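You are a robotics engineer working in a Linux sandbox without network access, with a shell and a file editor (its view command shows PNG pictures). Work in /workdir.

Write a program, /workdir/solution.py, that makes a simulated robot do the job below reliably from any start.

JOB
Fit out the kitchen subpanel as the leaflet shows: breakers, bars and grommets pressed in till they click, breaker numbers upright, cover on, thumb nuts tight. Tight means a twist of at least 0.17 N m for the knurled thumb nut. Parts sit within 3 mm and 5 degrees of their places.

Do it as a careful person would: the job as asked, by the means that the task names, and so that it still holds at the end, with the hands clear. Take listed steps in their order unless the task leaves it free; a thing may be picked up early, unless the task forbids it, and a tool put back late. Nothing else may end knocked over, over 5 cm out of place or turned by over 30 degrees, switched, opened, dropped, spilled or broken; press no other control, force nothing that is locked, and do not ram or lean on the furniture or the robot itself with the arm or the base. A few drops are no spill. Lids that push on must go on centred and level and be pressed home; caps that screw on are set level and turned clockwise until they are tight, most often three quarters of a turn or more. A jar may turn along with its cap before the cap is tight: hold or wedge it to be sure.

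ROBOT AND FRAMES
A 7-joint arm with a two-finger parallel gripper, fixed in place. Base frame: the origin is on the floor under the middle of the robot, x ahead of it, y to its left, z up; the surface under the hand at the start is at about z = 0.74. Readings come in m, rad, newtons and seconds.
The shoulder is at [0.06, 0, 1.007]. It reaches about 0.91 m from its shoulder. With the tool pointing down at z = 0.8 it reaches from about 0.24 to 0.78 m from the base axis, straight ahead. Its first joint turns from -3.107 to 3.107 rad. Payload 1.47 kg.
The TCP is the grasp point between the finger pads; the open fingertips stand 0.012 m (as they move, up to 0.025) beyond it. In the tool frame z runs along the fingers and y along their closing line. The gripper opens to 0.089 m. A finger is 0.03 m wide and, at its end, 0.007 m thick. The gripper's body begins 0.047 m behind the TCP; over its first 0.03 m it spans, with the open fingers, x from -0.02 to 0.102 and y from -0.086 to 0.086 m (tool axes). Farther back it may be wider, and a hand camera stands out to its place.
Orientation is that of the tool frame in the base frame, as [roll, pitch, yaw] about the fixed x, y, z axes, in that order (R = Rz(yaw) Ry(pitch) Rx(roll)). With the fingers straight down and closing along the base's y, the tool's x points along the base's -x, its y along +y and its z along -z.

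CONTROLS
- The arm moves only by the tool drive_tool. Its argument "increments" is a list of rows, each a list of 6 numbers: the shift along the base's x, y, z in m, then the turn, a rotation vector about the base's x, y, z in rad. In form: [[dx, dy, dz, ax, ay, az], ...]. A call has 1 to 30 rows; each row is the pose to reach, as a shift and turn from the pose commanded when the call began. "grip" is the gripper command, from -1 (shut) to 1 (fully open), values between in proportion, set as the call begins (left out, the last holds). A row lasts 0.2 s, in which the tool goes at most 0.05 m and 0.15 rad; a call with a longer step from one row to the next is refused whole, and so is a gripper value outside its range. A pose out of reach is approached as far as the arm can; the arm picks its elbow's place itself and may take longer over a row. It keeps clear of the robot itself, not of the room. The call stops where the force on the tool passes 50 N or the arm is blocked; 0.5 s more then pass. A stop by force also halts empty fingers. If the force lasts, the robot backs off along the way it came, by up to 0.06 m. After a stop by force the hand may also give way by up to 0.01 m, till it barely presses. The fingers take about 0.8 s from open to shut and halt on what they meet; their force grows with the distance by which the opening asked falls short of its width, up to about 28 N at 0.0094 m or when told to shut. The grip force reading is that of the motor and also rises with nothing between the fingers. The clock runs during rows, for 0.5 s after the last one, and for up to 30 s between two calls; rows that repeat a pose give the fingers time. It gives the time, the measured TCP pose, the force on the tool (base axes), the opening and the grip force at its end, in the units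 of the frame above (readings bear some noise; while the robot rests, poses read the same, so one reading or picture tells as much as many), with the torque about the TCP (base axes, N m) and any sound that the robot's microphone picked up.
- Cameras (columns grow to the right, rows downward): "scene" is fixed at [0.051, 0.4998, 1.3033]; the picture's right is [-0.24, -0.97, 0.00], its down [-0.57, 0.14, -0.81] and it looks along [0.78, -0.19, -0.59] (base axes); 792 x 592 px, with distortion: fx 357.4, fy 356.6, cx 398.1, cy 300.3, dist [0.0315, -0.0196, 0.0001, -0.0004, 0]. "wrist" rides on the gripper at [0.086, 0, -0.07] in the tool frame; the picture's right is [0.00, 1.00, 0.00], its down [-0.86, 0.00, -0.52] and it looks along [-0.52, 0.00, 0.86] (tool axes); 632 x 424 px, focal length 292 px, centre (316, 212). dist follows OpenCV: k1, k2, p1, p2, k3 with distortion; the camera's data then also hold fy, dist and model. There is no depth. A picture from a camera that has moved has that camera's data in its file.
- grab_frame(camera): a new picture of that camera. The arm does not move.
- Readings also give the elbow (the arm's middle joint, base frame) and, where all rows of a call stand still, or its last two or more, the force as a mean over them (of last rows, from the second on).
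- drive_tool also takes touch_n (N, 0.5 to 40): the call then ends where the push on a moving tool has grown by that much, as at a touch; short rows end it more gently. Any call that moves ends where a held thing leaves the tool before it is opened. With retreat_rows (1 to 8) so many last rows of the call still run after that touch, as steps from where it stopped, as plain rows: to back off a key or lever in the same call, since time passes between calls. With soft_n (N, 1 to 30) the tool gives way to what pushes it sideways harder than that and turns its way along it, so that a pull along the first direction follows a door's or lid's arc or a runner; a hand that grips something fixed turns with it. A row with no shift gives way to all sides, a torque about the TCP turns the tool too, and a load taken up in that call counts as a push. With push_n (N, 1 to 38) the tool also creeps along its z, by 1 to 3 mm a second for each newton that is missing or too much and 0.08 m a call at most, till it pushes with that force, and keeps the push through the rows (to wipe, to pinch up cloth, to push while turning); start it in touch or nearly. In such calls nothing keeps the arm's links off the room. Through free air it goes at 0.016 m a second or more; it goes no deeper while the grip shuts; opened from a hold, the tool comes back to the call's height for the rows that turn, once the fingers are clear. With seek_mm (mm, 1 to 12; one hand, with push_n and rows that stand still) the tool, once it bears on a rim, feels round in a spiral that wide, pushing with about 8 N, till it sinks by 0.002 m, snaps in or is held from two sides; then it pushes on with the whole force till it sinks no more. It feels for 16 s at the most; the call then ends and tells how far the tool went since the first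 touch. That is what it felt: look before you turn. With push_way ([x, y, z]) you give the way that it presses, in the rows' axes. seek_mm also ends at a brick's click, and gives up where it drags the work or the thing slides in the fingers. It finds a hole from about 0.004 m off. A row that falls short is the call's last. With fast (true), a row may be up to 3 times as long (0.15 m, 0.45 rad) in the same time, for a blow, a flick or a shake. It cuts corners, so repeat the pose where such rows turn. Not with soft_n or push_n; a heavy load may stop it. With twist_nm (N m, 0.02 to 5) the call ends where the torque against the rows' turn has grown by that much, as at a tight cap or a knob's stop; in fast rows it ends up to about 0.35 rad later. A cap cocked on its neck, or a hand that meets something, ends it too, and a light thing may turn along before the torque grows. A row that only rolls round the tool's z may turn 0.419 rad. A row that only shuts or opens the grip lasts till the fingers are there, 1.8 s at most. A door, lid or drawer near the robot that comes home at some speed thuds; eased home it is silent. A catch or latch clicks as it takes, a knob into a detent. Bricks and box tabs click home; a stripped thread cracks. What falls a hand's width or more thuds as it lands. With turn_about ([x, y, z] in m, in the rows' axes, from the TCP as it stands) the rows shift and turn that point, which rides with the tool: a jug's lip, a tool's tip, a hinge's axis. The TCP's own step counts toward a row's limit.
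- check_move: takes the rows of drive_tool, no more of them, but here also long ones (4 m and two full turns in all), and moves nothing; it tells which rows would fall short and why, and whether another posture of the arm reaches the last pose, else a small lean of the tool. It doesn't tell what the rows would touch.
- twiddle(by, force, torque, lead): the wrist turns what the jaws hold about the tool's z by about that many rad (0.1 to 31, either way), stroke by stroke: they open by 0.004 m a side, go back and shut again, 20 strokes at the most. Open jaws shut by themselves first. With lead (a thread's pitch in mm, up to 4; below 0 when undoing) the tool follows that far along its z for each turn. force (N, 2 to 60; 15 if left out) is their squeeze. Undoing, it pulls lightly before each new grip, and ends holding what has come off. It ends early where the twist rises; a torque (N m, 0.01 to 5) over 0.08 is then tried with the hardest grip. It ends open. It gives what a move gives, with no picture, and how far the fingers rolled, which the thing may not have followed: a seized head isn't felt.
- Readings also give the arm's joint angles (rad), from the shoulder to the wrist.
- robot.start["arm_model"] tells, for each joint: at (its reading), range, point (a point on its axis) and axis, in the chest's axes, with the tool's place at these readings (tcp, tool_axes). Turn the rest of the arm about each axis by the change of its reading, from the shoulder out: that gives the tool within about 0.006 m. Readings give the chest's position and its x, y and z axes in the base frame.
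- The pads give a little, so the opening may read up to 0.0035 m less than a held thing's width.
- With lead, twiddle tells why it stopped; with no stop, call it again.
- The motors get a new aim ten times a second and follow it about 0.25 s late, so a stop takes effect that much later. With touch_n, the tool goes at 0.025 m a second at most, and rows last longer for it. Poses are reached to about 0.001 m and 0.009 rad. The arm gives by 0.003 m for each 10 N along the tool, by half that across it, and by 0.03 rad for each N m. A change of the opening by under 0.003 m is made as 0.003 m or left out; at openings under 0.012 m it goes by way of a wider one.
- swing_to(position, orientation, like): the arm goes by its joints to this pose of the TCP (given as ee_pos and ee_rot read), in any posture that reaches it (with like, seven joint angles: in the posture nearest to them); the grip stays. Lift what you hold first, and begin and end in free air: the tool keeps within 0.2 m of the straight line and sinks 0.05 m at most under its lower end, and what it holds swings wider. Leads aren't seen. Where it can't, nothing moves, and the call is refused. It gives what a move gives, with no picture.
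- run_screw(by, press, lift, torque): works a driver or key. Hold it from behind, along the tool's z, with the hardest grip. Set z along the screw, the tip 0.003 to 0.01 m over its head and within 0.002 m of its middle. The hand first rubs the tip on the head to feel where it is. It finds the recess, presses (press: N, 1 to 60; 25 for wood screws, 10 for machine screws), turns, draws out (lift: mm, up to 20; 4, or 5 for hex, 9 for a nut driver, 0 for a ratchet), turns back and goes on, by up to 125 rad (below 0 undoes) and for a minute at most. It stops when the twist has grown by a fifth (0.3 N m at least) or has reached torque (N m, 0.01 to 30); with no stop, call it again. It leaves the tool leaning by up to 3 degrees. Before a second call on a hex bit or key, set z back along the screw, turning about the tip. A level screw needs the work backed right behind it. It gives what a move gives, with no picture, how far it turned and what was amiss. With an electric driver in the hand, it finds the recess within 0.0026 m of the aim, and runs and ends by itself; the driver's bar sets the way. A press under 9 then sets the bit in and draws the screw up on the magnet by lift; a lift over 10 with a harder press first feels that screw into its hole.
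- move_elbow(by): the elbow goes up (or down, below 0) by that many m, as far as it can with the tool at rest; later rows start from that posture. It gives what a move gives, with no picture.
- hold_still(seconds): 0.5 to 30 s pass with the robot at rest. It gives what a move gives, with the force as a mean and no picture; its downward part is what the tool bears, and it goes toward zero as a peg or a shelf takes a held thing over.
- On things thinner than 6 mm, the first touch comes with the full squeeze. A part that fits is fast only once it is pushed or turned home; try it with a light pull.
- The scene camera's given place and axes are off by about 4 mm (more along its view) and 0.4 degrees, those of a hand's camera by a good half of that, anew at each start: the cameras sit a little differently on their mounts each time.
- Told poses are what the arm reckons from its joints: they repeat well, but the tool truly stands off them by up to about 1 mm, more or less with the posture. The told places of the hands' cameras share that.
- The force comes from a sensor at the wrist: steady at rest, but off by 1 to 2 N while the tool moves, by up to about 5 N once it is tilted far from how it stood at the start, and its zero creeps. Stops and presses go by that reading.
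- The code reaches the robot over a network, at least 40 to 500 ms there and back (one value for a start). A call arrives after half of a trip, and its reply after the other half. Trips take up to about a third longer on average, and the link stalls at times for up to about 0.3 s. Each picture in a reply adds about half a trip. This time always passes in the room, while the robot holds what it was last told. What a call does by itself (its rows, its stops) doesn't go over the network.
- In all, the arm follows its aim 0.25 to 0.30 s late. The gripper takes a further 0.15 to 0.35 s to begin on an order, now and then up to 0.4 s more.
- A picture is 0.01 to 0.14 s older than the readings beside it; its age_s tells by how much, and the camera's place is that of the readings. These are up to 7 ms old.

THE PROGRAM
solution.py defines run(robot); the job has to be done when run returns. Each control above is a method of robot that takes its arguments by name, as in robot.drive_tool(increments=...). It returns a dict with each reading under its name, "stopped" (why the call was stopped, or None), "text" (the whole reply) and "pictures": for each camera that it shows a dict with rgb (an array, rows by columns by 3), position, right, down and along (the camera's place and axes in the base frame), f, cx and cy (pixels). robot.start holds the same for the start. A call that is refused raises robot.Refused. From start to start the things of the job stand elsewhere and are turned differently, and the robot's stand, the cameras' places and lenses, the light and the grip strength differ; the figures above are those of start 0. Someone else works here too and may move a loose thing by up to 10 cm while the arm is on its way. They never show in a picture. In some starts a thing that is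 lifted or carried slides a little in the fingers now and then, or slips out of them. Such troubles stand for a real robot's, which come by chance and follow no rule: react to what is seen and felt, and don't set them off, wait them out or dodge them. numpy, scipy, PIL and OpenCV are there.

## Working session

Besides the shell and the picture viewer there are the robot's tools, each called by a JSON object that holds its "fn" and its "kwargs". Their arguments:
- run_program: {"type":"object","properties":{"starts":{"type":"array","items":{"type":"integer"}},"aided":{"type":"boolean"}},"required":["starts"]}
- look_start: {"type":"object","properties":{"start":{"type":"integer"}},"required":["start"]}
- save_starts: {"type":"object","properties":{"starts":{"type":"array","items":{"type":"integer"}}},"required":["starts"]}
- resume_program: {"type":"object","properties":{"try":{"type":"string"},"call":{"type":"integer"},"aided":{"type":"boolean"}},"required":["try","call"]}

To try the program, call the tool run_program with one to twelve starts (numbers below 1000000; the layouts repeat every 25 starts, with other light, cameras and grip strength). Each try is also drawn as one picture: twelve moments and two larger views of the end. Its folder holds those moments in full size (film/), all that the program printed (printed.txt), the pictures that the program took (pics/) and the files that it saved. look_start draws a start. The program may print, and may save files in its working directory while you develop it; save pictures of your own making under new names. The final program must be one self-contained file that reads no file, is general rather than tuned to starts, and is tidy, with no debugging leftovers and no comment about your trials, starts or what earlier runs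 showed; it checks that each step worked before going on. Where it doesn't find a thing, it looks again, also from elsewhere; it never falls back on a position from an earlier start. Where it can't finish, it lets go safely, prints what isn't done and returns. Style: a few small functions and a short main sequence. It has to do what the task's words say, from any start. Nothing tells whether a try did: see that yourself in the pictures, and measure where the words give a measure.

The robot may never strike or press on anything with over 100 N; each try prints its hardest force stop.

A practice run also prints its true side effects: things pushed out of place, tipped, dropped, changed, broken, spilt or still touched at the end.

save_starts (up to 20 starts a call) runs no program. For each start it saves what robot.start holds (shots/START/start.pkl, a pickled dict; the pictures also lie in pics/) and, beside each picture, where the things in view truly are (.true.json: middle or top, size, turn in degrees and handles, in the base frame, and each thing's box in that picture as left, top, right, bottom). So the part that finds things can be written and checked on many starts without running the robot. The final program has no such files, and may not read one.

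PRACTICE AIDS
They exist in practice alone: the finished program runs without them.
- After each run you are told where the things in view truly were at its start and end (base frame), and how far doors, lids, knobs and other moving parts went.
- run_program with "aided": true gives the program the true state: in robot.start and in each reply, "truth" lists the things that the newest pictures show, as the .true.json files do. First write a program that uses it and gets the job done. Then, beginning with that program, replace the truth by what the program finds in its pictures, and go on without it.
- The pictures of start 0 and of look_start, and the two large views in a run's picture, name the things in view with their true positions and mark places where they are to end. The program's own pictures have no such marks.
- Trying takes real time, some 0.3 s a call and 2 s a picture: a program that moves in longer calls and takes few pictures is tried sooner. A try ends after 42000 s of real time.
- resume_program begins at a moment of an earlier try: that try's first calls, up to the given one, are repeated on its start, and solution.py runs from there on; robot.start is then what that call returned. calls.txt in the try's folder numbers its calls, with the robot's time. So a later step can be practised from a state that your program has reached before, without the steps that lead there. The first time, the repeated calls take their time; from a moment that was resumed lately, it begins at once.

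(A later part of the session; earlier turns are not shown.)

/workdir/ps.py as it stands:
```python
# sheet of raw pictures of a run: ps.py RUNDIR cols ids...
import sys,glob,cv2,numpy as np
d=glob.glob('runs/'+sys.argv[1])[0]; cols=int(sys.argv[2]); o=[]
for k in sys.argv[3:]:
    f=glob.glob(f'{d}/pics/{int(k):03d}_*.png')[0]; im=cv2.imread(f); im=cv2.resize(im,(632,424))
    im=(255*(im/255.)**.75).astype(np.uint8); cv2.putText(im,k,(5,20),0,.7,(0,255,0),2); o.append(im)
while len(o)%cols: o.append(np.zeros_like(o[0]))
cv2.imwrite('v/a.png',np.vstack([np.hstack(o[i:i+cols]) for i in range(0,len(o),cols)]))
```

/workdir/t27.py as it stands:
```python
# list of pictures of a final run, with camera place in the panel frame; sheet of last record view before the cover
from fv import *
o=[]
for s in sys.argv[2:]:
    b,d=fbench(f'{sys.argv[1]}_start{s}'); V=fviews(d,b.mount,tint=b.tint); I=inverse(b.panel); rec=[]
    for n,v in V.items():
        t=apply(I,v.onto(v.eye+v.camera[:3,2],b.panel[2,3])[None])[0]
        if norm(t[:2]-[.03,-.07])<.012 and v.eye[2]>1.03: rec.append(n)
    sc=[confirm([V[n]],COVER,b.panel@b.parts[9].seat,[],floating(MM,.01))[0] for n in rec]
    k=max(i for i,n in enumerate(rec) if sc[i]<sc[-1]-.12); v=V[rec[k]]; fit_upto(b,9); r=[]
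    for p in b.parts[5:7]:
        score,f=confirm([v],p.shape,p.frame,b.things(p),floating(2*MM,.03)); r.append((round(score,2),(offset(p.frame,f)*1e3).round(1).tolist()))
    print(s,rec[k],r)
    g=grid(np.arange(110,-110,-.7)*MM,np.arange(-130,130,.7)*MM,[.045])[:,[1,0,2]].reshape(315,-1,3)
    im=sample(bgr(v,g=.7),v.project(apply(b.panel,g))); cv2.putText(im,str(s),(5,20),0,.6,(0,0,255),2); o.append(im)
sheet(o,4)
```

```bash
cd /workdir && sed -n 700,1090p solution.py
```

```text
    def call(self, control, **arguments):
        try:
            return self.note(getattr(self.robot, control)(**arguments))
        except self.robot.Refused as refusal:
            raise Refusal(f"{control} was refused: {refusal}") from None

    def chain(self, joints):
        """Tool poses, and the joints' places and axes, for rows of joint angles."""
        turns = (joints - self.zero)[..., None, None]
        links = np.eye(4) + np.sin(turns) * self.twists + (1 - np.cos(turns)) * (self.twists @ self.twists)
        for j in range(1, 7):
            links[:, j] = links[:, j - 1] @ links[:, j]
        axes = (links[..., :3, :3] @ self.axes[..., None])[..., 0]
        return links[:, 6] @ self.home, apply(links, self.points[:, None])[:, :, 0], axes

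    def solve(self, goals, joints=None):
        """Joint angles, with the elbow up, for tool poses, and which of the poses they reach."""
        if joints is None:
            azimuth = np.arctan2(*(goals[:, :3, 3] - self.points[0]).T[1::-1])
            roll = (azimuth - np.arctan2(-goals[:, 0, 1], goals[:, 1, 1])) % (2 * np.pi) - np.pi
            joints = np.c_[azimuth, np.tile([0.1, 0, 1.4, 0, 1.3], (len(goals), 1)), roll]
        for step in range(40):
            tools, points, axes = self.chain(joints)
            turns = Rotation.from_matrix(goals[:, :3, :3] @ np.swapaxes(tools[:, :3, :3], 1, 2)).as_rotvec()
            errors = np.c_[goals[:, :3, 3] - tools[:, :3, 3], 0.3 * turns]
            rates = np.dstack([np.cross(axes, tools[:, None, :3, 3] - points), 0.3 * axes])
            pull = -0.3 * joints * (np.arange(7) == 2) * (step < 30)
            wanted = np.linalg.solve(np.swapaxes(rates, 1, 2) @ rates + 4e-4 * np.eye(6),
                                     (errors - (pull[:, None] @ rates)[:, 0])[..., None])
            change = pull + (rates @ wanted)[..., 0]
            change /= np.maximum(np.abs(change).max(1, keepdims=True) / 0.3, 1)
            joints = np.clip(joints + change, *self.limits.T)
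        unbent = (joints[:, 3] < 0.35) | (joints[:, 5] < 0.2)
        return joints, (norm(errors) < 0.3 * MM) & ~unbent & (self.mast_gap(joints) > 0)

    def mast_gap(self, joints):
        points = self.chain(joints)[1]
        line = np.concatenate([np.linspace(points[:, j], points[:, j + 1], 8) for j in (1, 2, 3)])
        return norm(line[..., :2] - MAST).min(0) - 0.12

    def gaps(self, joints, carried, others):
        """Clearance of the forearm and of the (shape, pose in the tool's frame) pairs it carries."""
        tools, points, _ = self.chain(joints)
        links = np.tile(np.eye(4), (4, len(joints), 1, 1))
        links[..., :3, 3] = np.linspace(points[:, 5], points[:, 3], 4)
        forearm = clearance(LINK, links.reshape(-1, 4, 4), others).reshape(len(others), 4, -1).min(1)
        return np.min([forearm] + [clearance(shape, tools @ seat, others) for shape, seat in carried], 0)

    def route(self, goal, carried, others, least=0.0):
        """Joint angles by way of which the arm reaches the goal and keeps clear, with at least so wide a detour."""
        def gaps(joints):
            return np.vstack([self.gaps(joints, carried, others), self.mast_gap(joints) + 20 * MM])

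        ends = np.array([self.joints, goal])
        needed = np.minimum(20 * MM, gaps(ends).min(1, keepdims=True) - 3 * MM)
        for spread in [spread for spread in (0, 0.05, 0.1, 0.15, 0.2, 0.3, 0.4, 0.5, 0.6) if spread >= least]:
            count = 25 if spread else 1
            detours = self.random.normal(size=(count, 1, 7)) * [0.4, 0.7, 0, 1, 0.5, 1, 0.5] - 0.7 * np.eye(7)[1]
            shares = np.sort(self.random.uniform(0, 1, (count, 2, 1)), 1) * bool(spread)
            vias = np.clip(self.joints + shares * (goal - self.joints) + spread * detours, *self.limits.T)
            paths = np.hstack([np.tile(ends[0], (count, 1, 1)), vias, np.tile(ends[1], (count, 1, 1))])
            along = np.linspace(paths[:, :-1], paths[:, 1:], 16 if spread else 40, axis=2)
            clear = (gaps(along.reshape(-1, 7)) >= needed).all(0).reshape(count, -1).all(1)
            if clear.any():
                lengths = np.abs(np.diff(paths, axis=1)).max(2).sum(1)
                return paths[np.argmin(lengths + 99 * ~clear), 1 if spread else 3:]
        raise Trouble("there is no clear way for the arm")

    def swing(self, joints):
        """Goes straight through joint space, in pieces that are short enough to be followed; with a load, so short
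        that it gathers little speed and is not thrown if it slips. Gives the reason if it is stopped."""
        loaded, track = self.holding, self.chain(np.linspace(self.joints, joints, 20))[0][:, :3, 3]
        pieces = max(np.abs(joints - self.joints)[:6].max() / 1.3, loaded * norm(np.diff(track, axis=0)).sum() / 0.09)
        vias = np.linspace(self.joints, joints, int(pieces) + 2)[1:]
        for via, tool in zip(vias, self.chain(vias)[0]):
            euler = Rotation.from_matrix(tool[:3, :3]).as_euler("xyz")
            reply = self.call("swing_to", position=tool[:3, 3].tolist(), orientation=euler.tolist(), like=via.tolist())
            self.aim = self.tool if reply["stopped"] else tool
            if reply["stopped"] or (loaded and not self.holding):
                return reply["stopped"] or "the load is gone"

    def follow(self, path, **options):
        """Drives through the poses, one in each row, and keeps track of the aim."""
        rows = np.array([offset(self.aim, goal) for goal in [self.aim, *path]])
        reply = self.call("drive_tool", increments=rows[1:].tolist(), **options)
        if "measured" in (reply["stopped"] or ""):
            self.aim = self.tool
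        elif reply["stopped"] or norm(offset(self.tool, path[-1])[:3]) > 15 * MM:
            line = np.linspace(rows[:-1], rows[1:], 100).reshape(-1, 6)
            reached = line[norm((line - offset(self.aim, self.tool)) * np.repeat([1, 0.02], 3)).argmin()]
            self.aim = moved(self.aim, reached[:3], reached[3:])
        else:
            self.aim = path[-1]
        return reply

    def lower(self, goal, force, slowly=0.0, pace=2 * MM, up=Z, **options):
        """Lines up over the goal and goes down to it, the last stretch at so much a row, or to a touch.
        Gives the height that is left."""
        height = max((self.aim[2, 3] - goal[2, 3]) / up[2], MM)
        over, near = moved(goal, height * up), moved(goal, min(slowly, height) * up)
        path = steps(self.aim, over) + steps(over, near) + steps(near, goal, max(pace, min(slowly, height) / 22))
        self.follow(path, touch_n=force, **options)
        return (self.tool[2, 3] - goal[2, 3]) / up[2]

    def rise(self, height, **options):
        """Goes straight up, and gives the reason if it is stopped."""
        return self.follow(steps(self.aim, moved(self.aim, height * Z), 0.025), **options)["stopped"]

    def jaws(self, opening):
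        self.follow([self.aim], grip=grip_value(opening))


def steps(start, goal, pace=0.04):
    """Poses on the straight way from start to goal, at most `pace` apart."""
    change = offset(start, goal)
    count = int(max(norm(change[:3]) / pace, norm(change[3:]) / 0.12)) + 1
    return [moved(start, row[:3], row[3:]) for row in np.linspace(0, change, count + 1)[1:]]


def grip_value(opening):
    return float(np.clip(2 * opening / WIDEST - 1, -1, 1))


# ---------------------------------------------------------------- knowing where things are

CAMERA = pose((0.086, 0, -0.07), Rotation.from_euler("zy", (np.pi / 2, -0.545)).as_matrix())
SURVEY = ((-0.28, -0.05), (-0.33, 0.2), (0.28, -0.05), (0.33, 0.2))
FAINT, SEEN, SURE = 0.4, 0.5, 0.66


def pointing_down(heading, tilt):
    """Tool axes with the camera facing the heading; a tilt of 0.545 makes it look straight down."""
    return pose(turn=Z * heading) @ pose(turn=Y * (np.pi + tilt))


class Bench:
    """The arm, what is known of the things round it, and the part in its hand."""

    def __init__(self, robot):
        self.robot, self.arm, self.parts = robot, Arm(robot), parts_in_order()
        self.panel = self.leaflet = self.tint = self.held = self.grip = self.record = None
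        self.mount, self.shunned = np.eye(4), []

    def things(self, but=None, lost=False):
        """(shape, pose) of all that has been seen, and if asked of what has been lost since."""
        known = [(PANEL, self.panel), (RAILS, self.panel), (LEAFLET, self.leaflet)]
        known += [(part.shape, part.frame) for part in self.parts
                  if part not in (but, self.held) and (lost or not part.lost)]
        return [(shape, frame) for shape, frame in known if frame is not None]

    def obstacles(self, but=None):
        zones = [NEIGHBOURS] + [BEHIND_PANEL] * (self.leaflet is None)
        return self.things(but, lost=True) + [(zone, self.panel) for zone in zones]

    def loose_parts(self):
        return [part for part in self.parts if not part.fitted]

    def carried(self):
        """(shape, pose in the tool's frame) of the hand and of what it holds."""
        load = [(self.held.shape, inverse(self.grip))] if self.held else []
        return [(hand_shape(self.arm.opening), np.eye(4))] + load

    def check_hold(self):
        if self.held and not self.arm.holding:
            self.held.lost, self.held = True, None
            raise Trouble("it slipped out of the fingers")

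    def travel(self, joints):
        for least in (0, 0.1, 0.2):
            with contextlib.suppress(Refusal):
                for via in self.arm.route(joints, self.carried(), self.obstacles() + [(LOW_LAYER, self.panel)], least):
                    stopped = self.arm.swing(via)
                    self.check_hold()
                    if stopped:
                        raise Trouble(f"the arm was stopped: {stopped}")
                return
        raise Trouble("the arm does not get there")

    def on_table(self, x, y, z=0.0):
        return apply(self.panel, np.array([[x, y, z]]))[0]

    def under(self, point):
        return np.r_[point[:2], self.panel[2, 3]]

    def snap(self):
        picture = self.robot.grab_frame(camera="wrist")["pictures"]["wrist"]
        return View(picture, self.mount, (hand_shape(self.arm.opening), self.arm.tool), self.tint)

    def look(self, point, distance, tilt=0.545, heading=None):
        """A picture of the point, from as near to the wanted side as the arm gets."""
        front = np.arctan2(self.panel[1, 0], self.panel[0, 0])
        options = grid(np.arange(16) * np.pi / 8, [-0.25, 0, 0.25, 0.545, 0.8, 1.05], distance * np.array([1, 1.25]))
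        tools = np.array([pointing_down(front + yaw, lean) for yaw, lean, _ in options])
        cameras = tools @ CAMERA
        tools[:, :3, 3] = point - options[:, 2:] * cameras[:, :3, 2] - cameras[:, :3, 3]
        joints, good = self.arm.solve(tools)
        good &= self.arm.gaps(joints, self.carried(), self.obstacles() + [(LOW_LAYER, self.panel)]).min(0) > 18 * MM
        cost = np.abs(joints - self.arm.joints).max(1) + 5 * np.abs(options[:, 1] - tilt) + 4 * options[:, 2] / distance
        if heading is not None:
            cost += 10 * np.abs(np.sin((options[:, 0] - heading) / 2))
        for goal in joints[good][np.argsort(cost[good])][:16:4]:
            with contextlib.suppress(Trouble):
                self.travel(goal)
                break
        return self.snap()

    def find_panel(self):
        """Finds the panel from afar, makes sure of it from above and gives that view."""
        views = [View(picture, self.mount) for picture in self.robot.start["pictures"].values()]
        guesses = [glimpse_panel(view) for view in views]
        for azimuth in (0, 0.8, -0.8, 0):
            guesses.sort(key=lambda item: item[0])
            self.panel = guesses.pop()[1]
            view = self.look(self.on_table(0, 0.02), 0.37, heading=-np.pi / 2)
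            frames = [moved(self.panel, turn=Z * yaw) for yaw in np.radians(np.arange(-9, 10, 3))]
            score, panel = best_of(confirm([view], PANEL, frame, (), sliding(5 * MM, 0.03))
                                   for _, frame in match(view, PANEL, frames, 0.06, ())[:3])
            if score > SEEN:
                self.panel, self.tint = panel, tones(view.rgb)[1][1:]
                return view
            other = self.look(np.array([0.5 * np.cos(azimuth), 0.5 * np.sin(azimuth), TABLE]), 0.45)
            guesses += [glimpse_panel(view), glimpse_panel(other)]
        raise Trouble("the panel was not found")

    def find_leaflet(self, view):
        """Finds the leaflet in the view, or else in others. Failing that, all the room it may take stays barred."""
        places = (self.on_table(x, y) for x, y in ((0.05, 0.02), (-0.05, 0.02), (0, 0.05)))
        for view in itertools.chain([view], (self.look(place, 0.37, heading=-np.pi / 2) for place in places)):
            score, frame = recognise_leaflet(view, self.panel, self.things())
            if score > 2.5:
                self.leaflet = frame
                return

    def get_bearings(self):
        """Finds the panel, the leaflet and the parts, and how the camera sits on the hand."""
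        self.arm.jaws(0)
        views = [self.find_panel()]
        self.find_leaflet(views[0])
        views += [self.look(self.on_table(0, 0, 0.03), 0.22, 0, heading) for heading in (np.pi, 0)]
        views += [self.look(self.on_table(*place), 0.37) for place in SURVEY]
        self.panel, self.mount = calibrate(views, self.panel)
        for view in views:
            view.mount(self.mount)
        self.take_stock(views)
        self.record_panel()

    def record_panel(self):
        """Keeps a view of the panel as it is now, by which to tell later what has fallen onto it."""
        self.arm.jaws(0)
        view = self.look(self.on_table(0.03, -0.07), 0.35, heading=-np.pi / 2)
        self.record = self.arm.joints, view

    def compare_panel(self):
        self.travel(self.record[0])
        view = self.snap()
        view.compare(self.record[1], self.panel[2, 3] + 30 * MM)
        return view

    def take_stock(self, views):
        """Follows the loose parts that the views show, and searches them for those that are lost."""
        for part in [part for part in self.loose_parts() if not part.lost and not part.astray]:
            others, corners = self.things(part), apply(part.frame, part.shape.corners[0]) + 2 * MM * Z
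            score, frame = best_of(confirm([view], part.shape, part.frame, others)
                                   for view in views if view.shown(corners, others).all())
            if frame is not None:
                part.frame, part.lost = frame, score < SEEN
        scores = {}
        for part in sorted(self.loose_parts(), key=lambda part: (part.shape.key in (GREY, PALE), -part.shape.size)):
            if part.lost:
                scores[part] = self.search(part, views)
        return scores

    def seeds(self, part, views):
        """(place, view) of the patches that may be the part, among what no other thing or kit accounts for."""
        found = [(strength, place, view) for view in views
                 for strength, place in blobs(view, part.shape, self.panel, self.things(part))
                 if clearance(NUT, pose(place)[None], [(NEIGHBOURS, self.panel)]).min() > 0]
        return [seed[1:] for seed in sorted(found, key=lambda seed: -seed[0])]

    def level(self, part, point):
        """The place under the point on which the part normally lies."""
        return self.under(point) + 12 * MM * Z * (part.shape is COVER)

    def search(self, part, views):
        """Looks in the views for the part, lying flat on the bench. Gives its score."""
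        score, frame, tried = 0, None, []
        for place, view in self.seeds(part, views):
            if score < SURE and len(tried) < 10 and sum(norm(place - other) < 0.025 for other in tried) < 3:
                tried.append(place)
                found = recognise(view, part.shape, self.level(part, place), 0.4 * part.shape.size, self.things(part))
                score, frame = best_of([(score, frame), found])
        if score > SEEN:
            part.frame, part.lost, part.astray = frame, False, False
        return score

    def look_round(self, shape, frame):
        """Close views of the shape at the frame, from two opposite sides."""
        middle, heading = apply(frame, shape.middle[None])[0], self.arm.random.uniform(0, np.pi)
        return [self.look(middle, 0.14 + 0.6 * shape.size, 0.25, heading + turn) for turn in (0, -np.pi)]

    def search_astray(self, part, view, least):
        """Looks in the view for the part, lying anyhow on or against other things, and makes sure from two sides."""
        shape, others = part.shape, self.things(part)
        solids = others + [(BENCH_TOP, self.panel)]
        batches = [guesses_aslant(view, shape, solids)] if shape is COVER else [
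            guesses_astray(view, shape, place, others, solids) for place, _ in self.seeds(part, [view])[:2]]
        found = [(*recognise_astray([view], shape, guesses, others, solids), guesses) for guesses in batches]
        score, frame, guesses = best_of(found + [(0, None, [])])
        if score > FAINT:
            guesses = [frame] + [part.frame] * (not part.lost) + guesses
            score, frame = recognise_astray([view] + self.look_round(shape, frame), shape, guesses, others, solids)
        if score > least:
            self.found_at(part, frame)

    def search_seat(self, part):
        """Whether the lost part has fallen into its own place. A nut rests where the thread begins."""
        seat = self.panel @ part.seat @ pose((7 if part.shape is NUT else 1) * MM * Z)
        freedom = np.diag([0.7 * MM, 0.7 * MM, 1.5 * MM, 0.01, 0.01, 0.01])
        edges, frame = fit(self.look_round(part.shape, seat), part.shape, seat, freedom, self.things(part))
        if edges > 0.47:
            part.frame, part.lost, part.astray = frame, False, False
        return not part.lost

    def found_at(self, part, frame):
        """Notes the part's pose, made exactly flat if it lies about flat on the bench."""
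        shape = part.shape
        if shape is NUT:
            frame = frame @ pose(turn=Z * np.arctan2(frame[2, 1], frame[2, 0]))
        levelling = np.cross(frame[:3, :3] @ upward(frame)[0], Z)
        flat = moved(frame @ pose(shape.middle), turn=levelling) @ pose(-shape.middle)
        flat[2, 3] += self.level(part, flat[:3, 3])[2] - apply(flat, shape.corners)[..., 2].min()
        part.astray = np.abs(apply(flat - frame, shape.corners)[..., 2]).max() > 4 * MM
        part.frame, part.lost = frame if part.astray else flat, False

    def find(self, part, least):
        """Looks in the part's own place (unless it has just been tried there), near by, at the panel, and then
        all over the bench, from ever other sides. A part that lies astray must score at least so much."""
        near = [self.under(self.arm.tool[:3, 3])] + ([part.middle] if part.frame is not None else [])
        self.arm.jaws(0)
        part.lodged = part.lost and not part.lodged and part.shape is not COVER and self.search_seat(part)
        if part.lodged:
            return
        for place in near[:1] + [None] + near[1:] + [self.on_table(*place) for place in ((0, 0), *SURVEY)]:
            if place is None:
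                self.search_astray(part, self.compare_panel(), FAINT)
            else:
                view = self.look(place, 0.33, heading=self.arm.random.uniform(-np.pi, np.pi))
                if self.take_stock([view]).get(part, 1) < SURE:
                    self.search_astray(part, view, least)
            if not part.lost:
                return
        raise Trouble("it was not found")


# ---------------------------------------------------------------- choosing grips and places

HOVER, SLACK = 0.08, 13 * MM
FRONT_EDGE = -0.19  # the bench's, along the panel's y
LEANS = np.radians([0, 15, -15, 30, -30, 42, -42, 53, -53, 63, -63])
TURNING_LEANS = np.radians([27, 35, 45, 55, 63])
# How far the fingertips may be beside the middle of a block, and beyond it.
HOLDS = np.array([(0, 10), (7, 10), (-7, 10), (0, 2), (12, 2), (-12, 2), (24, 2), (-24, 2)]) * MM


@dataclass
class Move:
    """A grip (the tool's pose in the part's frame), and the joint angles over it and over the goal.
    The hand comes down along the part's axis `up`."""
    part: Part
    up: np.ndarray
    grip: np.ndarray
    width: float
    cost: float
    start: np.ndarray
    goal: np.ndarray = None
    end: np.ndarray = None
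    final: bool = False


def grip_poses(tips, closing, back, width):
    """The tool's poses, with its camera on either side, when `back` points from the tips to the wrist."""
    return [pose(tips + back * reach_of_tips(width), np.column_stack([np.cross(back, y), y, -back]))
            for y in (closing, -closing)]


def headroom(shape, grips, width, up):
    """How far the hand's body stays over the surface that the shape rests on."""
    return (apply(grips, hand_shape(width).corners[8:].reshape(-1, 3)) @ up).min(1) - (shape.bounds @ up).min()
```

```bash
cd /workdir && sed -n 1090,1590p solution.py
```

```text
def grips_on(block, closing, up, target, width, overhang):
    """Grips on a block, with their costs, that lean towards the target or else to either side.
    The fingers may stand out by the overhang on the side that is to be turned down."""
    turning = up @ target == 0
    across = target if turning else np.cross(closing, up)
    for lean, (aside, beyond) in itertools.product(*((TURNING_LEANS, HOLDS[:1]) if turning else (LEANS, HOLDS))):
        back = np.cos(lean) * up + np.sin(lean) * across
        tips = block.mean(0) - beyond * back + aside * across
        for floor, room in ((up, 2.5 * MM), (target, 2.5 * MM - overhang)):
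            lowest = tips @ floor - 15 * MM * abs(np.cross(closing, back) @ floor)
            tips = tips + floor * max(0, (block @ floor).min() + room - lowest)
        if turning or abs((tips - block.mean(0)) @ across) < np.ptp(block, axis=0) @ np.abs(across) / 2 - MM:
            for grip in grip_poses(tips, closing, back, width):
                yield grip, 0.0 if turning else abs(lean) + 40 * (abs(aside) + 10 * MM - beyond)


def grips_for(part, up, target):
    """(width, grips, costs) for taking the part from one axis up to another, or the same one. If it is
    only to be shifted, it may be taken askew. A nut is only held if the pads cover the middle of its wheel."""
    nut = part.shape is NUT
    round_ = nut and up[2] != 0
    skews = np.radians([0] if up @ target == 0 else range(-40, 50, 5) if round_ else [0, 15, -15, 30, -30])
    for (rank, block), axis, skew in itertools.product(enumerate(part.handles), np.eye(3), skews):
        closing, sides = Rotation.from_rotvec(up * skew).apply(axis), block[1] - block[0]
        width = sides @ (axis if round_ else np.abs(closing))
        if axis @ up or axis @ target or width > 0.078 or (not round_ and width < (1 + abs(skew) / 3) * sides @ axis):
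            continue
        grips, costs = map(np.array, zip(*grips_on(block, closing, up, target, width, 6 * MM * nut)))
        room = np.minimum(*(headroom(part.shape, grips, width, side) for side in (up, target)))
        costs += 0 if round_ else 60 * part.shape.size * abs(skew)
        if nut:
            fits = apply(inverse(grips), NUT.centres[:1])[:, 0, 2] < reach_of_tips(width) - MM
        else:
            fits = clearance(hand_shape(width + MM), grips, [(part.shape, np.eye(4))])[0] > 0.4 * MM
        if (keep := fits & (room > 8 * MM)).any():
            yield width, grips[keep], costs[keep] + 0.3 * rank + 0.02 / room[keep]


def next_up(up):
    """The axis to turn upward next, on the way to standing upright."""
    return Y if up[2] < 0 else Z


def onward_grips(part, up):
    """The grips that fit an upright part, or turn any other one."""
    if up[2] > 0:
        grips = np.array(grip_poses(part.tips, Y, Z, part.width))
        return [(part.width, part.shape.twins @ grips[0] if part.shape is NUT else grips, 0)]
    return list(grips_for(part, up, next_up(up)))


def rate(bench, tools, width, others, margin, way=Z):
    """For tool poses: their cost (infinite if out of reach or not clear) and the joint angles over them.
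    With no width, the fingers stay shut."""
    wider, widest = (min(width + SLACK, WIDEST), WIDEST) if width else (0, 0)
    raised, gaps = pose(HOVER * way) @ tools, np.full(len(tools), 30 * MM)
    for opening, height in ((wider, 0), (width, 0), (wider, 0.02), (wider, 0.045), (widest, HOVER)):
        if (free := gaps > margin).any():
            here = clearance(hand_shape(opening), pose(height * way) @ tools[free], others)
            gaps[free] = np.minimum(gaps[free], here.min(0))
    costs, joints = np.full(len(tools), np.inf), np.zeros((len(tools), 7))
    free = np.flatnonzero(gaps > margin)
    if len(free):
        low, reached = bench.arm.solve(tools[free])
        joints[free], also = bench.arm.solve(raised[free], low)
        good = reached & also & (np.abs(joints[free] - low).max(1) < 0.6)
        good &= bench.arm.gaps(low, [], others + [(LOW_LAYER, bench.panel)]).min(0) > 10 * MM
        strain = np.maximum(0.35 - np.minimum(low - bench.arm.limits[:, 0], bench.arm.limits[:, 1] - low), 0).sum(1)
        strain += 3 * np.maximum(0.7 - low[:, 3], 0) + 0.4 * np.abs(low[:, 4])
        strain += sum(1.5 * (np.abs(joints[free] - shunned).max(1) < 0.2) for shunned in bench.shunned)
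        costs[free] = np.where(good, strain + 0.012 / (gaps[free] + MM), np.inf)
    return costs, joints


def ease(bench, frames, grips, others, margin):
    """For poses of a part, the cost of the best of the grips on it."""
    costs = np.full(len(frames), np.inf)
    for width, poses, extra in grips if len(frames) else ():
        rates = rate(bench, (frames[:, None] @ poses).reshape(-1, 4, 4), width, others, margin)[0]
        costs = np.minimum(costs, (rates.reshape(len(frames), -1) + extra).min(1))
    return costs


def pickings(bench, part, up, grips, margin):
    """The best few ways to take the part by one of the grips."""
    moves, others = [], bench.obstacles(part)
    if part.astray:
        others.append((BENCH_TOP, moved(bench.panel, (0.5 * MM - margin) * Z)))
    for width, poses, extra in grips:
        costs, joints = rate(bench, part.frame @ poses, width, others, margin, part.frame[:3, :3] @ up)
        costs += extra + 0.15 * np.abs(joints - bench.arm.joints).max(1)
        moves += [Move(part, up, grip, width, cost, start)
                  for grip, cost, start in zip(poses, costs, joints) if cost < np.inf]
    return sorted(moves, key=lambda move: move.cost)[:4]


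def exposure(bench, places):
    """How far the places lie in the strip along the bench's front edge, off which a falling part may bounce."""
    return np.maximum(FRONT_EDGE + 0.18 - apply(inverse(bench.panel), places)[:, 1], 0)


def free_spots(bench, others):
    """A few places on the bench that are roomy, within easy reach and away from its edge."""
    xs = np.r_[np.arange(-0.5, -0.43, 0.02), np.arange(-0.3, 0.43, 0.02)]
    places = apply(bench.panel, grid(xs, np.arange(FRONT_EDGE + 0.1, 0.25, 0.02), [0]))
    room = np.full(len(places), 0.1)
    for shape, frame in others:
        apart = np.abs(apply(inverse(frame), places + 10 * MM * Z)[:, None] - shape.centres) - shape.halves
        room = np.minimum(room, norm(np.maximum(apart, 0)).min(1))
    distance = norm((places - bench.arm.points[0])[:, :2])
    merit, spots = room - 0.45 * np.maximum(np.abs(distance - 0.5) - 0.1, 0) - 0.5 * exposure(bench, places), []
    for _ in range(12):
        spots.append(places[merit.argmax()])
        merit[norm(places - spots[-1]) < 0.06] = -1
    return spots


def find_spot(bench, move, up):
    """Gives the move a goal near by on the bench, with that axis up, from which the part can be taken on."""
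    part, others = move.part, bench.obstacles(move.part)
    goals = np.array([part.shape.resting(up, place, yaw) for place in free_spots(bench, others)
                      for yaw in np.arange(12) * np.pi / 6])
    risks = 2.5 * norm(goals[:, :3, 3] - part.middle) + 14 * exposure(bench, goals[:, :3, 3])
    for margin in (8 * MM, 4 * MM):
        costs, joints = rate(bench, goals @ move.grip, move.width, others, margin)
        costs[clearance(part.shape, goals, others).min(0) < 2 * margin] = np.inf
        costs += 0.15 * np.abs(joints - move.start).max(1) + risks
        best = np.argsort(costs)[:min(36, np.isfinite(costs).sum())]
        onward = ease(bench, goals[best], onward_grips(part, up), others, margin)
        if np.isfinite(onward).any():
            k = best[np.argmin(costs[best] + onward)]
            move.goal, move.end = goals[k], joints[k]
            return move


def find_seat(bench, move):
    """Gives the move its goal in the panel."""
    goals = bench.panel @ move.part.seat @ move.part.shape.twins
    tools = goals @ move.grip
    joints, good = bench.arm.solve(pose(HOVER * Z) @ tools)
    costs = np.abs(joints[:, 6]) + 0.1 * np.abs(joints - move.start).max(1) + 99 * ~good
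    if good.any():
        move.goal, move.end, move.final = goals[costs.argmin()], joints[costs.argmin()], True
        return move


def plan_shift(bench, part, margin=2 * MM):
    """A move that puts the part, about as it lies, on a better spot."""
    for up in upward(part.frame):
        for move in pickings(bench, part, up, grips_for(part, up, up), margin):
            if find_spot(bench, move, up):
                return move


def plan_onward(bench, part, margin):
    """A move that turns the part upright, or that takes an upright one into the panel."""
    up = upward(part.frame)[0]
    if part.shape is NUT and up[2] < 0:
        frames = part.frame @ NUT.twins
        part.frame = frames[ease(bench, frames, onward_grips(part, up), bench.obstacles(part), margin).argmin()]
    for move in pickings(bench, part, up, onward_grips(part, up), margin):
        if find_seat(bench, move) if up[2] > 0 else find_spot(bench, move, next_up(up)):
            return move


def plan(bench, part):
    """The part's next move, with as much room round the fingers as can be had. One astray is first laid flat."""
    for planner, margin in ((plan_onward, 6), (plan_onward, 3), (plan_shift, 3), (plan_shift, 1.5),
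                            (plan_onward, 1), (plan_shift, 0.5)):
        if planner is plan_shift or not (part.astray and len(part.handles)):
            if move := planner(bench, part, margin * MM):
                return move


def plan_in_place(bench, part):
    """A move that takes hold of a lodged part, to fit it where it is."""
    width, grips, _ = onward_grips(part, Z)[0]
    joints, good = bench.arm.solve(pose(HOVER * Z) @ part.frame @ grips)
    k = np.argmin(np.abs(joints[:, 6]) + 99 * ~good)
    return Move(part, Z, grips[k], width, 0, joints[k], bench.panel @ part.seat, joints[k], final=True)


def plan_room(bench, part):
    """A move that takes a loose neighbour away from the part."""
    others = [other for other in bench.loose_parts() if other is not part and not other.lost]
    for other in sorted(others, key=lambda other: norm(other.middle - part.middle)):
        if norm(other.middle - part.middle) < 0.12 and (move := plan_shift(bench, other)):
            return move
    part.lost = True
    raise Trouble("there is no way to take it")


def pushing_poses(part, way):
    """Tool poses in which the shut fingertips stand low behind the part, their costs and their gaps to it."""
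    corners = apply(part.frame, part.shape.corners).reshape(-1, 3)
    options = grid(np.arange(4) * np.pi / 2, np.radians([0, 20, 35, 50]), np.arange(8) * np.pi / 4,
                   np.array([10, 22, 34]) * MM, [3 * MM, min(15 * MM, np.ptp(corners[:, 2]) - 3 * MM)])
    rolls, leans, _, gaps, heights = options.T
    tools = np.array([pose(turn=lean * pose(turn=Z * side)[:3, 0]) @ pointing_down(np.arctan2(way[1], way[0]) + roll, 0)
                      for roll, lean, side in options[:, :3]])
    tips = part.middle + (((corners - part.middle) @ way).min() - gaps[:, None]) * way
    tools[:, :3, 3] = tips - reach_of_tips(0) * tools[:, :3, 2]
    tools[:, 2, 3] += corners[:, 2].min() + heights - apply(tools, hand_shape(0).corners.reshape(-1, 3))[..., 2].min(1)
    return tools, leans + np.abs(np.cos(rolls)) / 2 + 80 * heights, gaps - 10 * MM


def plan_push(bench, part):
    """(joint angles, tool pose, stroke) to push a part that cannot be taken to where it can, or None."""
    others, up = bench.obstacles(part), upward(part.frame)[0]
    strokes = np.array([length * (bench.panel @ pose(turn=Z * angle))[:3, 0]
                        for length, angle in grid([0.03, 0.06, 0.11, 0.18], np.arange(12) * np.pi / 6)])
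    slid = np.array([[moved(part.frame, share * stroke + MM * Z) for stroke in strokes]
                     for share in np.linspace(0.15, 1, 7)])
    clear = (clearance(part.shape, slid.reshape(-1, 4, 4), others).min(0).reshape(7, -1) > 0).all(0)
    clear &= apply(inverse(bench.panel), part.middle + strokes)[:, 1] > FRONT_EDGE + 0.06
    grips = [(width, poses[::5], costs[::5]) for width, poses, costs in grips_for(part, up, up)]
    costs = ease(bench, slid[-1, clear], grips, others, 3 * MM) + 30 * norm(strokes[clear])
    for stroke in strokes[clear][np.argsort(costs)][:np.isfinite(costs).sum()]:
        way = stroke / norm(stroke)
        tools, costs, idle = pushing_poses(part, way)
        strokes, ends = stroke + idle[:, None] * way, tools.copy()
        ends[:, :3, 3] += strokes
        start, joints = rate(bench, tools, 0, bench.obstacles(), 2 * MM)
        costs += start + rate(bench, ends, 0, others, 2 * MM)[0]
        if np.isfinite(costs).any():
            return joints[costs.argmin()], tools[costs.argmin()], strokes[costs.argmin()]


# ---------------------------------------------------------------- handling parts

TIGHT, PITCH = 0.24, 1 * MM
# Shifts (x, y) to try, one after the other, when a part lands on the rim of its place.
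NUDGES = MM * np.array([(0, 0), (0.7, 0), (-0.7, 0), (1.4, 0), (-1.4, 0), (0.3, 0.9), (-0.3, -0.9),
                        (1, -0.9), (-1, 0.9), (2.2, 0), (-2.2, 0), (0, 1.8), (0, -1.8),
                        (1.2, 1.8), (-1.2, -1.8), (-1.2, 1.8), (1.2, -1.8), (0, 3), (0, -3)])


def sight(bench, part):
    """Fixes the part's pose from close by. The cover is sought widely, as its long edges also fit when it has slid."""
    view, others, shape = bench.snap(), bench.things(part), part.shape
    score, frame = confirm([view], shape, part.frame, others, floating(MM, 0.03) if part.astray else sliding())
    score += 0.1 if part.astray else 0.03
    if shape is COVER or not part.astray:
        fresh = recognise(view, shape, bench.level(part, part.middle), 0.115 if shape is COVER else 0.015, others)
        if fresh[0] > score:
            (score, frame), part.astray = fresh, False
    if score < FAINT:
        part.lost = True
        raise Trouble("it is not where it was")
    part.frame = fit([view], shape, frame, floating(2 * MM, 0.02), others)[1] if shape is COVER else frame


def approach(bench, move, planner):
    """Brings the open hand over the part, looks, and gives the move to make from there."""
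    for _ in range(3):
        bench.travel(move.start)
        bench.arm.jaws(WIDEST)
        sight(bench, move.part)
        move = planner(bench, move.part)
        if not move:
            raise Trouble("there is no room for the fingers")
        if np.abs(move.start - bench.arm.joints).max() < 0.15:
            return move
    bench.travel(move.start)
    return move


def grasp(bench, move):
    """Goes down and shuts the fingers on the part."""
    arm, part = bench.arm, move.part
    left = arm.lower(part.frame @ move.grip, 6, up=part.frame[:3, :3] @ move.up, grip=grip_value(move.width + SLACK))
    if left > (6 if part.astray else 3) * MM:
        part.lost = True
        raise Trouble("something is in the way of the fingers")
    arm.jaws(0)
    least = 0.8 * move.width - 2 * MM if move.final else min(move.width - 5 * MM, 9 * MM)
    if not arm.holding or not least < arm.opening < move.width + SLACK * (1 if part.astray else 0.4):
        part.lost = True
        raise Trouble("the grip missed")


def pick(bench, move):
    """Grips the part and lifts it; carefully, if it lies where it may be caught."""
    arm, part = bench.arm, move.part
    grasp(bench, move)
    if arm.rise(HOVER + 0.01, **({"touch_n": 18} if part.astray else {})) and arm.holding:
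        arm.lower(part.frame @ move.grip, 3)
        part.lost = True
        raise Trouble("it is caught")
    bench.held, bench.grip, arm.sounds = part, move.grip, ""
    bench.check_hold()


def gauge(bench):
    """Fixes how the part sits in the fingers, and gives the view."""
    view, shape = bench.snap(), bench.held.shape
    tool = view.told @ inverse(CAMERA)
    frame, axes = tool @ inverse(bench.grip), np.kron(np.eye(2), tool[:3, :3])
    if shape is NUT:
        axes *= [1, 1, 0.3, 0, 0, 0]
    firm = fit([view], shape, frame, axes * [1.2 * MM, 0.5 * MM, 0.6 * MM, 0.003, 0.012, 0.005])
    score, slid = fit([view], shape, frame, axes * [3 * MM, 0.5 * MM, 4 * MM, 0.003, 0.09, 0.005])
    bench.grip = inverse(best_of([firm, (score - 0.04, slid)])[1]) @ tool
    return view


def carry(bench, move):
    """Takes the part over its goal, and gives the view from there."""
    bench.travel(move.end)
    bench.arm.follow([bench.arm.aim])
    bench.check_hold()
    return gauge(bench)


def let_go(bench, frame, slack):
    """Opens the fingers on a part that rests at the frame, and draws them clear."""
    bench.held.frame, bench.held.astray, bench.held = frame, False, None
    bench.arm.jaws(bench.arm.opening + slack)
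    bench.arm.rise(HOVER)


def set_down(bench, frame):
    """Stands the held part on the bench. Unless it meets the bench as expected, it has to be found anew."""
    part = bench.held
    left = bench.arm.lower(moved(frame @ bench.grip, -10 * MM * Z), 3, 16 * MM)
    bench.check_hold()
    part.lost = part.astray or abs(left - 10 * MM) > 4 * MM
    let_go(bench, frame, SLACK)


def enter(bench, seat):
    """Lowers the held part into its place, feeling round if it lands on the rim and pushing on if it
    rubs part way in. Gives the tool's pose for the seat."""
    arm, part = bench.arm, bench.held
    pace = MM if part.shape is COVER else 2 * MM
    for x, y in NUDGES:
        goal = seat @ pose((x, y, 0)) @ bench.grip
        left = arm.lower(moved(goal, -2 * MM * Z), 3, part.entry + 8 * MM, pace) - 2 * MM
        if part.depth <= left < part.entry - 2 * MM and part.shape is not COVER:
            left = arm.lower(moved(goal, -4 * MM * Z), 9, part.entry + 8 * MM, pace) - 4 * MM
        bench.check_hold()
        if arm.opening < 0.8 * part.width - 2 * MM:
            raise Trouble("it has slid in the fingers")
        if left < part.depth:
            return goal
        arm.rise(4 * MM)
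    raise Trouble("it does not go into its place")


def press_home(arm):
    """Pushes down till the part clicks, aiming a little inward since the arm springs outward."""
    inward = np.r_[(arm.points[0] - arm.tool[:3, 3])[:2], 0]
    stroke = 0.036 * (0.15 * inward / norm(inward) - Z)
    for force in (22, 32, 40):
        if "snap" not in arm.sounds:
            arm.follow(steps(arm.aim, moved(arm.aim, stroke), 1.5 * MM), touch_n=force)
    if "snap" not in arm.sounds:
        raise Trouble("it did not click")


def tighten(bench, goal):
    """Screws the held nut down its stud, with the hand set true over it after every two turns."""
    arm = bench.arm
    height = arm.lower(moved(goal, -2 * MM * Z), 6, 0.03, MM) - 2 * MM
    for _ in range(8):
        reply = arm.call("twiddle", by=4 * np.pi, force=20, torque=TIGHT, lead=PITCH / MM)
        arm.aim = arm.tool
        height -= PITCH * float(reply.get("fingers rolled", 0)) / (2 * np.pi)
        if "twist" in (reply["stopped"] or "") and height < 5 * MM:
            return
        if arm.holding:
            arm.jaws(arm.opening + SLACK)
        roll = offset(goal, arm.tool)[5]
        arm.follow([moved(goal, max(height, 0) * Z, roll * Z)] * 2)
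    raise Trouble("it does not come tight")


def insert(bench, move, view):
    """Fits the held part, going by where the view shows the panel, and lets go of it."""
    arm, part = bench.arm, bench.held
    others = bench.things()[1:] + [(part.shape, arm.tool @ inverse(bench.grip))]
    _, panel = fit([view], PANEL, bench.panel, np.diag([0.7 * MM, 0.7 * MM, 0.4 * MM, 0.001, 0.001, 0.002]), others)
    seat = panel @ inverse(bench.panel) @ move.goal
    if part.shape is NUT:
        tighten(bench, enter(bench, seat))
    elif part.shape is COVER:
        goal = enter(bench, seat)
        arm.lower(moved(goal, -6 * MM * Z), 10, 0.03, MM)
    else:
        enter(bench, seat)
        press_home(arm)
    let_go(bench, move.goal, 7 * MM)
    part.fitted = True


def back_off(bench, move):
    """Draws the hand clear after a failed move, and puts back what it still holds."""
    arm = bench.arm
    if not bench.held and arm.opening > 5 * MM and move.part.lost:
        arm.jaws(arm.opening + SLACK)
    arm.rise(HOVER)
    if bench.held:
        bench.check_hold()
        bench.travel(move.start)
        set_down(bench, move.part.frame)


def handle(bench, move):
    """Takes a part and fits it or sets it down. Should the part need another move, that will differ."""
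    bench.shunned += [move.start, move.end]
    try:
        pick(bench, move)
        view = carry(bench, move)
        if move.final:
            insert(bench, move, view)
        else:
            set_down(bench, move.goal)
    except Trouble:
        back_off(bench, move)
        raise


def fit_in_place(bench, move):
    """Grips a lodged part and fits it without lifting it, as it may already have caught."""
    try:
        bench.travel(move.start)
        view = bench.snap()
        grasp(bench, move)
        bench.held, bench.grip = move.part, move.grip
        insert(bench, move, view)
    except Trouble:
        bench.held, move.part.lost = None, True
        back_off(bench, move)
        raise


def push(bench, part, start, tool, stroke):
    """Slides the part along with the shut fingers."""
    arm = bench.arm
    arm.jaws(0)
    bench.travel(start)
    part.lost = True
    bench.shunned.append(start)
    if arm.lower(tool, 4) < 3 * MM:
        arm.follow(steps(tool, moved(tool, stroke), 8 * MM), touch_n=10)
    arm.rise(HOVER)


def advance(bench, part):
    """Does one thing that brings the part nearer to being fitted."""
    if part.lodged:
        fit_in_place(bench, plan_in_place(bench, part))
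    elif move := plan(bench, part):
        handle(bench, approach(bench, move, plan))
    elif stroke := plan_push(bench, part):
        push(bench, part, *stroke)
    else:
        handle(bench, approach(bench, plan_room(bench, part), plan_shift))


def install(bench, part):
    """Works on the part till it is fitted, or till so many tries in a row have failed that more will not help."""
    bench.shunned, failures = [], 0
    for _ in range(25):
        try:
            if part.lost or failures:
                bench.find(part, SEEN if failures < 2 else FAINT)
            advance(bench, part)
            failures = 0
        except Trouble as trouble:
            print(f"{part.name}: {trouble}")
            failures += 1
        if part.fitted:
            return bench.record_panel()
        if bench.held or failures == 8:
            break
    raise Trouble(f"the {part.name} could not be fitted")


def withdraw(bench):
    """Rests what is still in the fingers on whatever lies under it, and lifts the empty hand away."""
    if bench.held:
        bench.arm.lower(moved(bench.arm.aim, -0.3 * Z), 3)
        let_go(bench, bench.arm.tool @ inverse(bench.grip), SLACK)
    bench.arm.rise(0.03)


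def run(robot):
    bench = Bench(robot)
    try:
        bench.get_bearings()
        for part in bench.parts:
            install(bench, part)
    except Trouble as trouble:
        print(f"Stopping: {trouble}. Not done: {', '.join(part.name for part in bench.loose_parts()) or 'nothing'}.")
        with contextlib.suppress(Trouble):
            withdraw(bench)
```

```bash
cd /workdir && ls runs/027_start276/pics | grep png | sed 's/_.*//' | tr '\n' ' '
```

```text
000 000 004 006 009 011 013 016 018 022 027 038 047 051 059 067 077 084 096 099 102 106 115 124 134 144 149 157 166 175 177 180 183 194 200 211 221 225 234 241 251 259 262 272 278 289 297 300 310 313 315 318 322 325 328 330 333 335 337 340 344 347 350 352 355 357 359 362 366 369 372 376 379 381 383 386 390 393 395 397 401 403 405 407 409 412 414 418 421 423 426 428 432 435 438 440 443 445 447 450 454 457 459 463 
```

```bash
cd /workdir && python3 ps.py 027_start276 3 297 300 310 313 315 318 322 325 328 && cat runs/027_start276/printed.txt
```

```text
left red breaker: it slipped out of the fingers
blue breaker: it slipped out of the fingers
white bar: it slipped out of the fingers
white bar: there is no way to take it
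white bar: there is no way to take it
white bar: there is no way to take it
white bar: there is no way to take it
white bar: there is no way to take it
white bar: there is no way to take it
white bar: there is no way to take it
Stopping: the white bar could not be fitted. Not done: white bar, green bar, left grommet, right grommet, cover, left nut, right nut.
```

View /workdir/v/a.png

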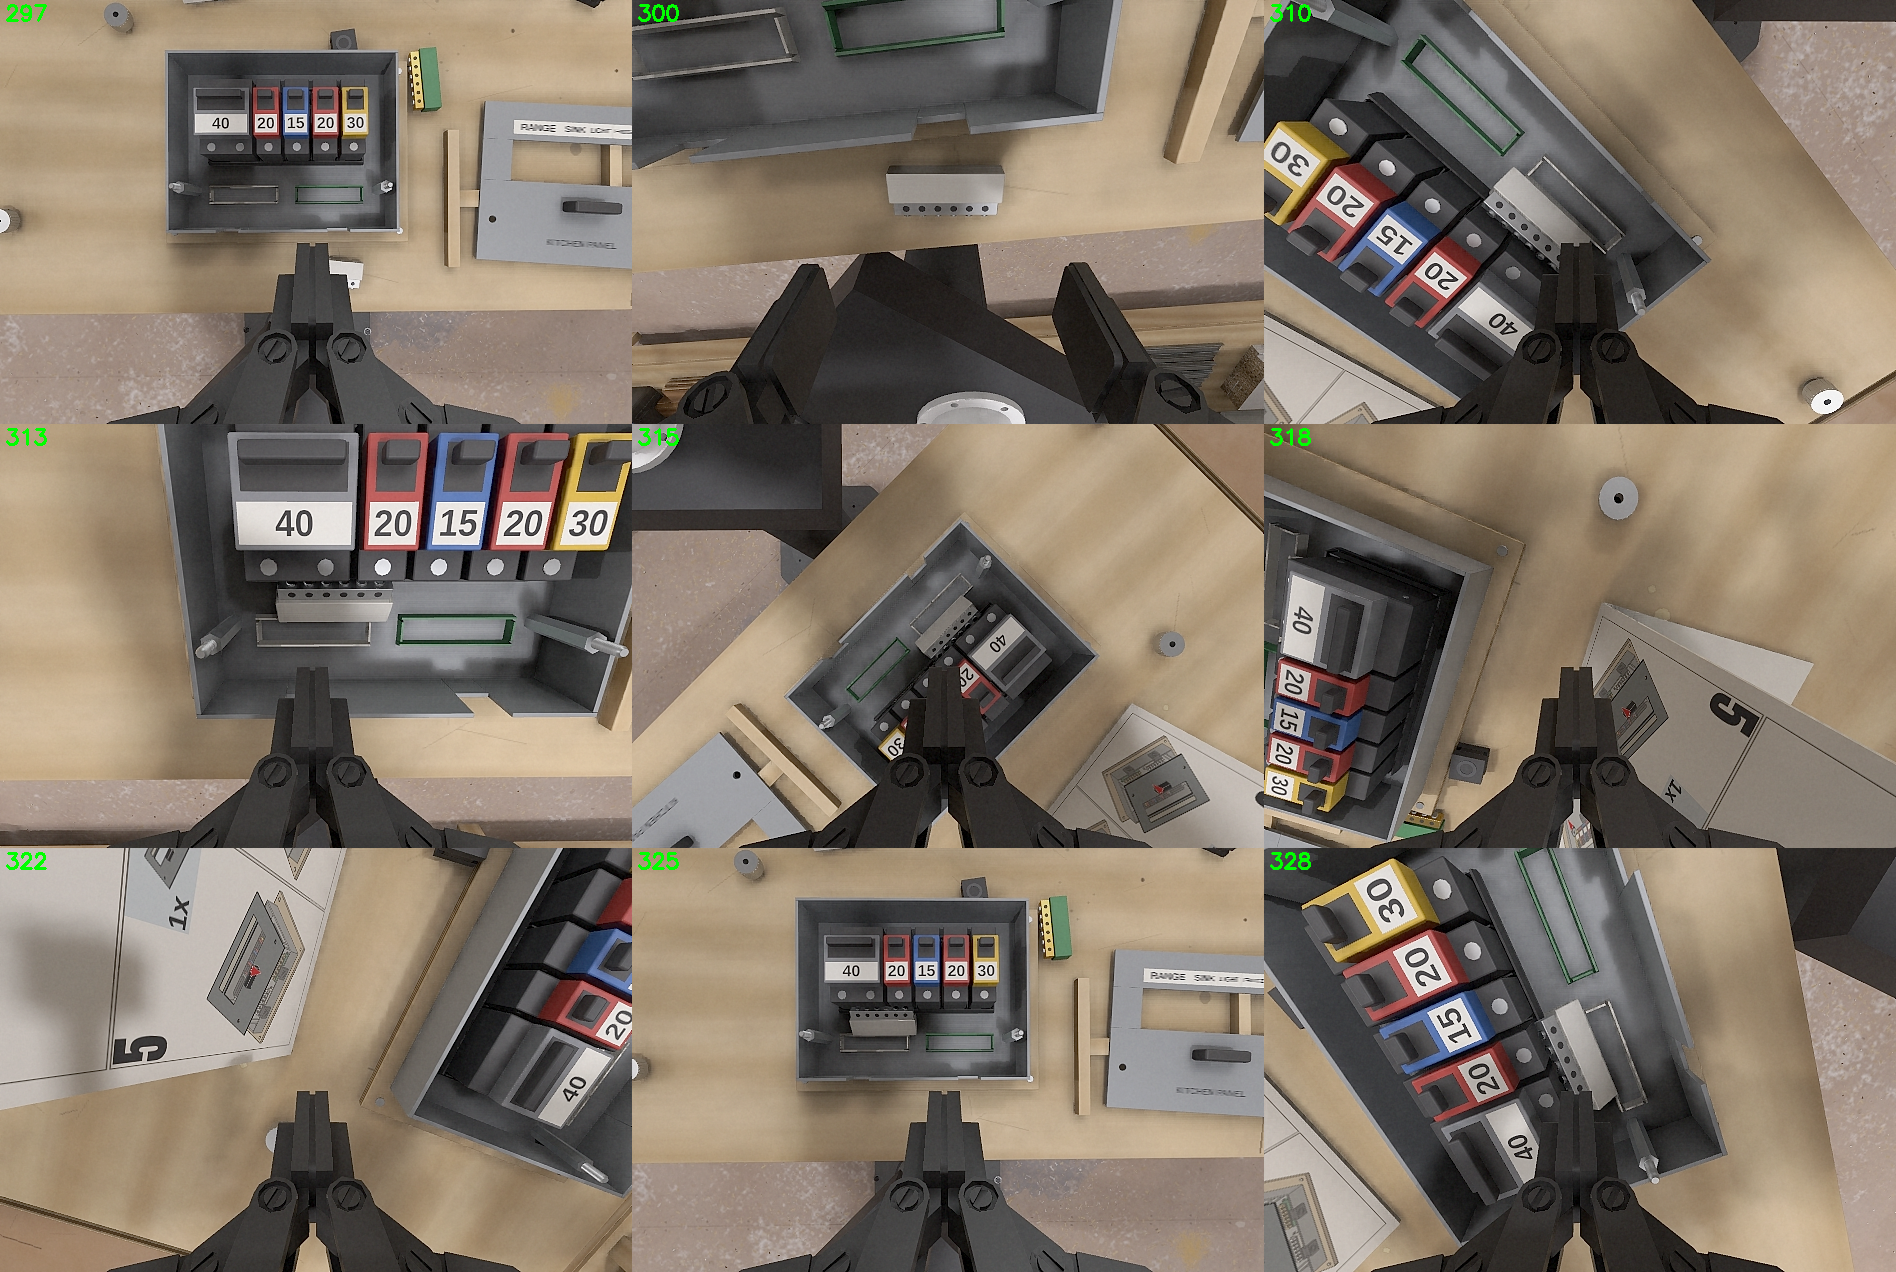

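```bash
cd /workdir && export OMP_NUM_THREADS=1 OPENBLAS_NUM_THREADS=1 && time python3 t27.py 027 275 277 278 279 280 281 282 283 292 295 297
```

```text
275 502 [(np.float64(0.41), [-0.3, 0.5, -1.4, 0.8, 9.8, 10.9]), (np.float64(0.36), [0.2, -0.5, -0.4, -1.1, 9.6, 1.3])]
277 511 [(np.float64(0.35), [-3.0, -0.8, -0.0, -1.4, 81.3, 11.5]), (np.float64(0.18), [3.2, -0.7, -1.1, 9.1, -104.8, -2.3])]
278 404 [(np.float64(0.44), [-0.1, 1.1, -0.9, 22.3, -11.9, -6.9]), (np.float64(0.32), [1.7, 0.2, -0.5, -3.3, -50.6, -5.4])]
279 583 [(np.float64(0.4), [1.1, 0.2, -0.3, -8.2, -30.1, -6.6]), (np.float64(0.37), [0.7, -0.4, 0.5, -19.1, -11.0, -4.8])]
280 467 [(np.float64(0.35), [-0.2, -0.4, 0.3, -15.1, 7.3, -3.8]), (np.float64(0.39), [0.5, 0.5, -0.3, 13.6, 4.4, -2.9])]
281 646 [(np.float64(0.41), [-0.7, -0.3, -1.1, -19.3, 17.9, -10.6]), (np.float64(0.36), [0.8, -1.0, -0.6, -39.3, 0.5, -3.6])]
282 521 [(np.float64(0.43), [0.4, 0.1, 1.7, -6.5, -11.8, -1.8]), (np.float64(0.37), [0.1, 0.2, -0.3, -1.7, 0.8, -0.8])]
283 568 [(np.float64(0.32), [1.8, -0.2, 0.4, 5.7, -38.3, -25.1]), (np.float64(0.23), [1.5, -0.6, -1.1, -1.7, -43.4, 5.6])]
292 497 [(np.float64(0.42), [-0.7, -0.0, -0.5, -3.3, 13.2, -6.5]), (np.float64(0.32), [0.9, 0.4, -0.6, 19.6, -22.6, 2.7])]
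295 423 [(np.float64(0.44), [-2.6, 0.4, -0.3, 3.6, 83.0, 4.0]), (np.float64(0.33), [0.5, 0.1, -1.3, 12.5, -5.9, 0.5])]
297 447 [(np.float64(0.48), [0.1, 0.7, -1.3, 5.6, -7.2, -6.8]), (np.float64(0.3), [1.8, 0.4, -0.3, 13.0, -50.7, -2.7])]
real	5m20.568s
user	5m6.309s
sys	0m5.977s
```

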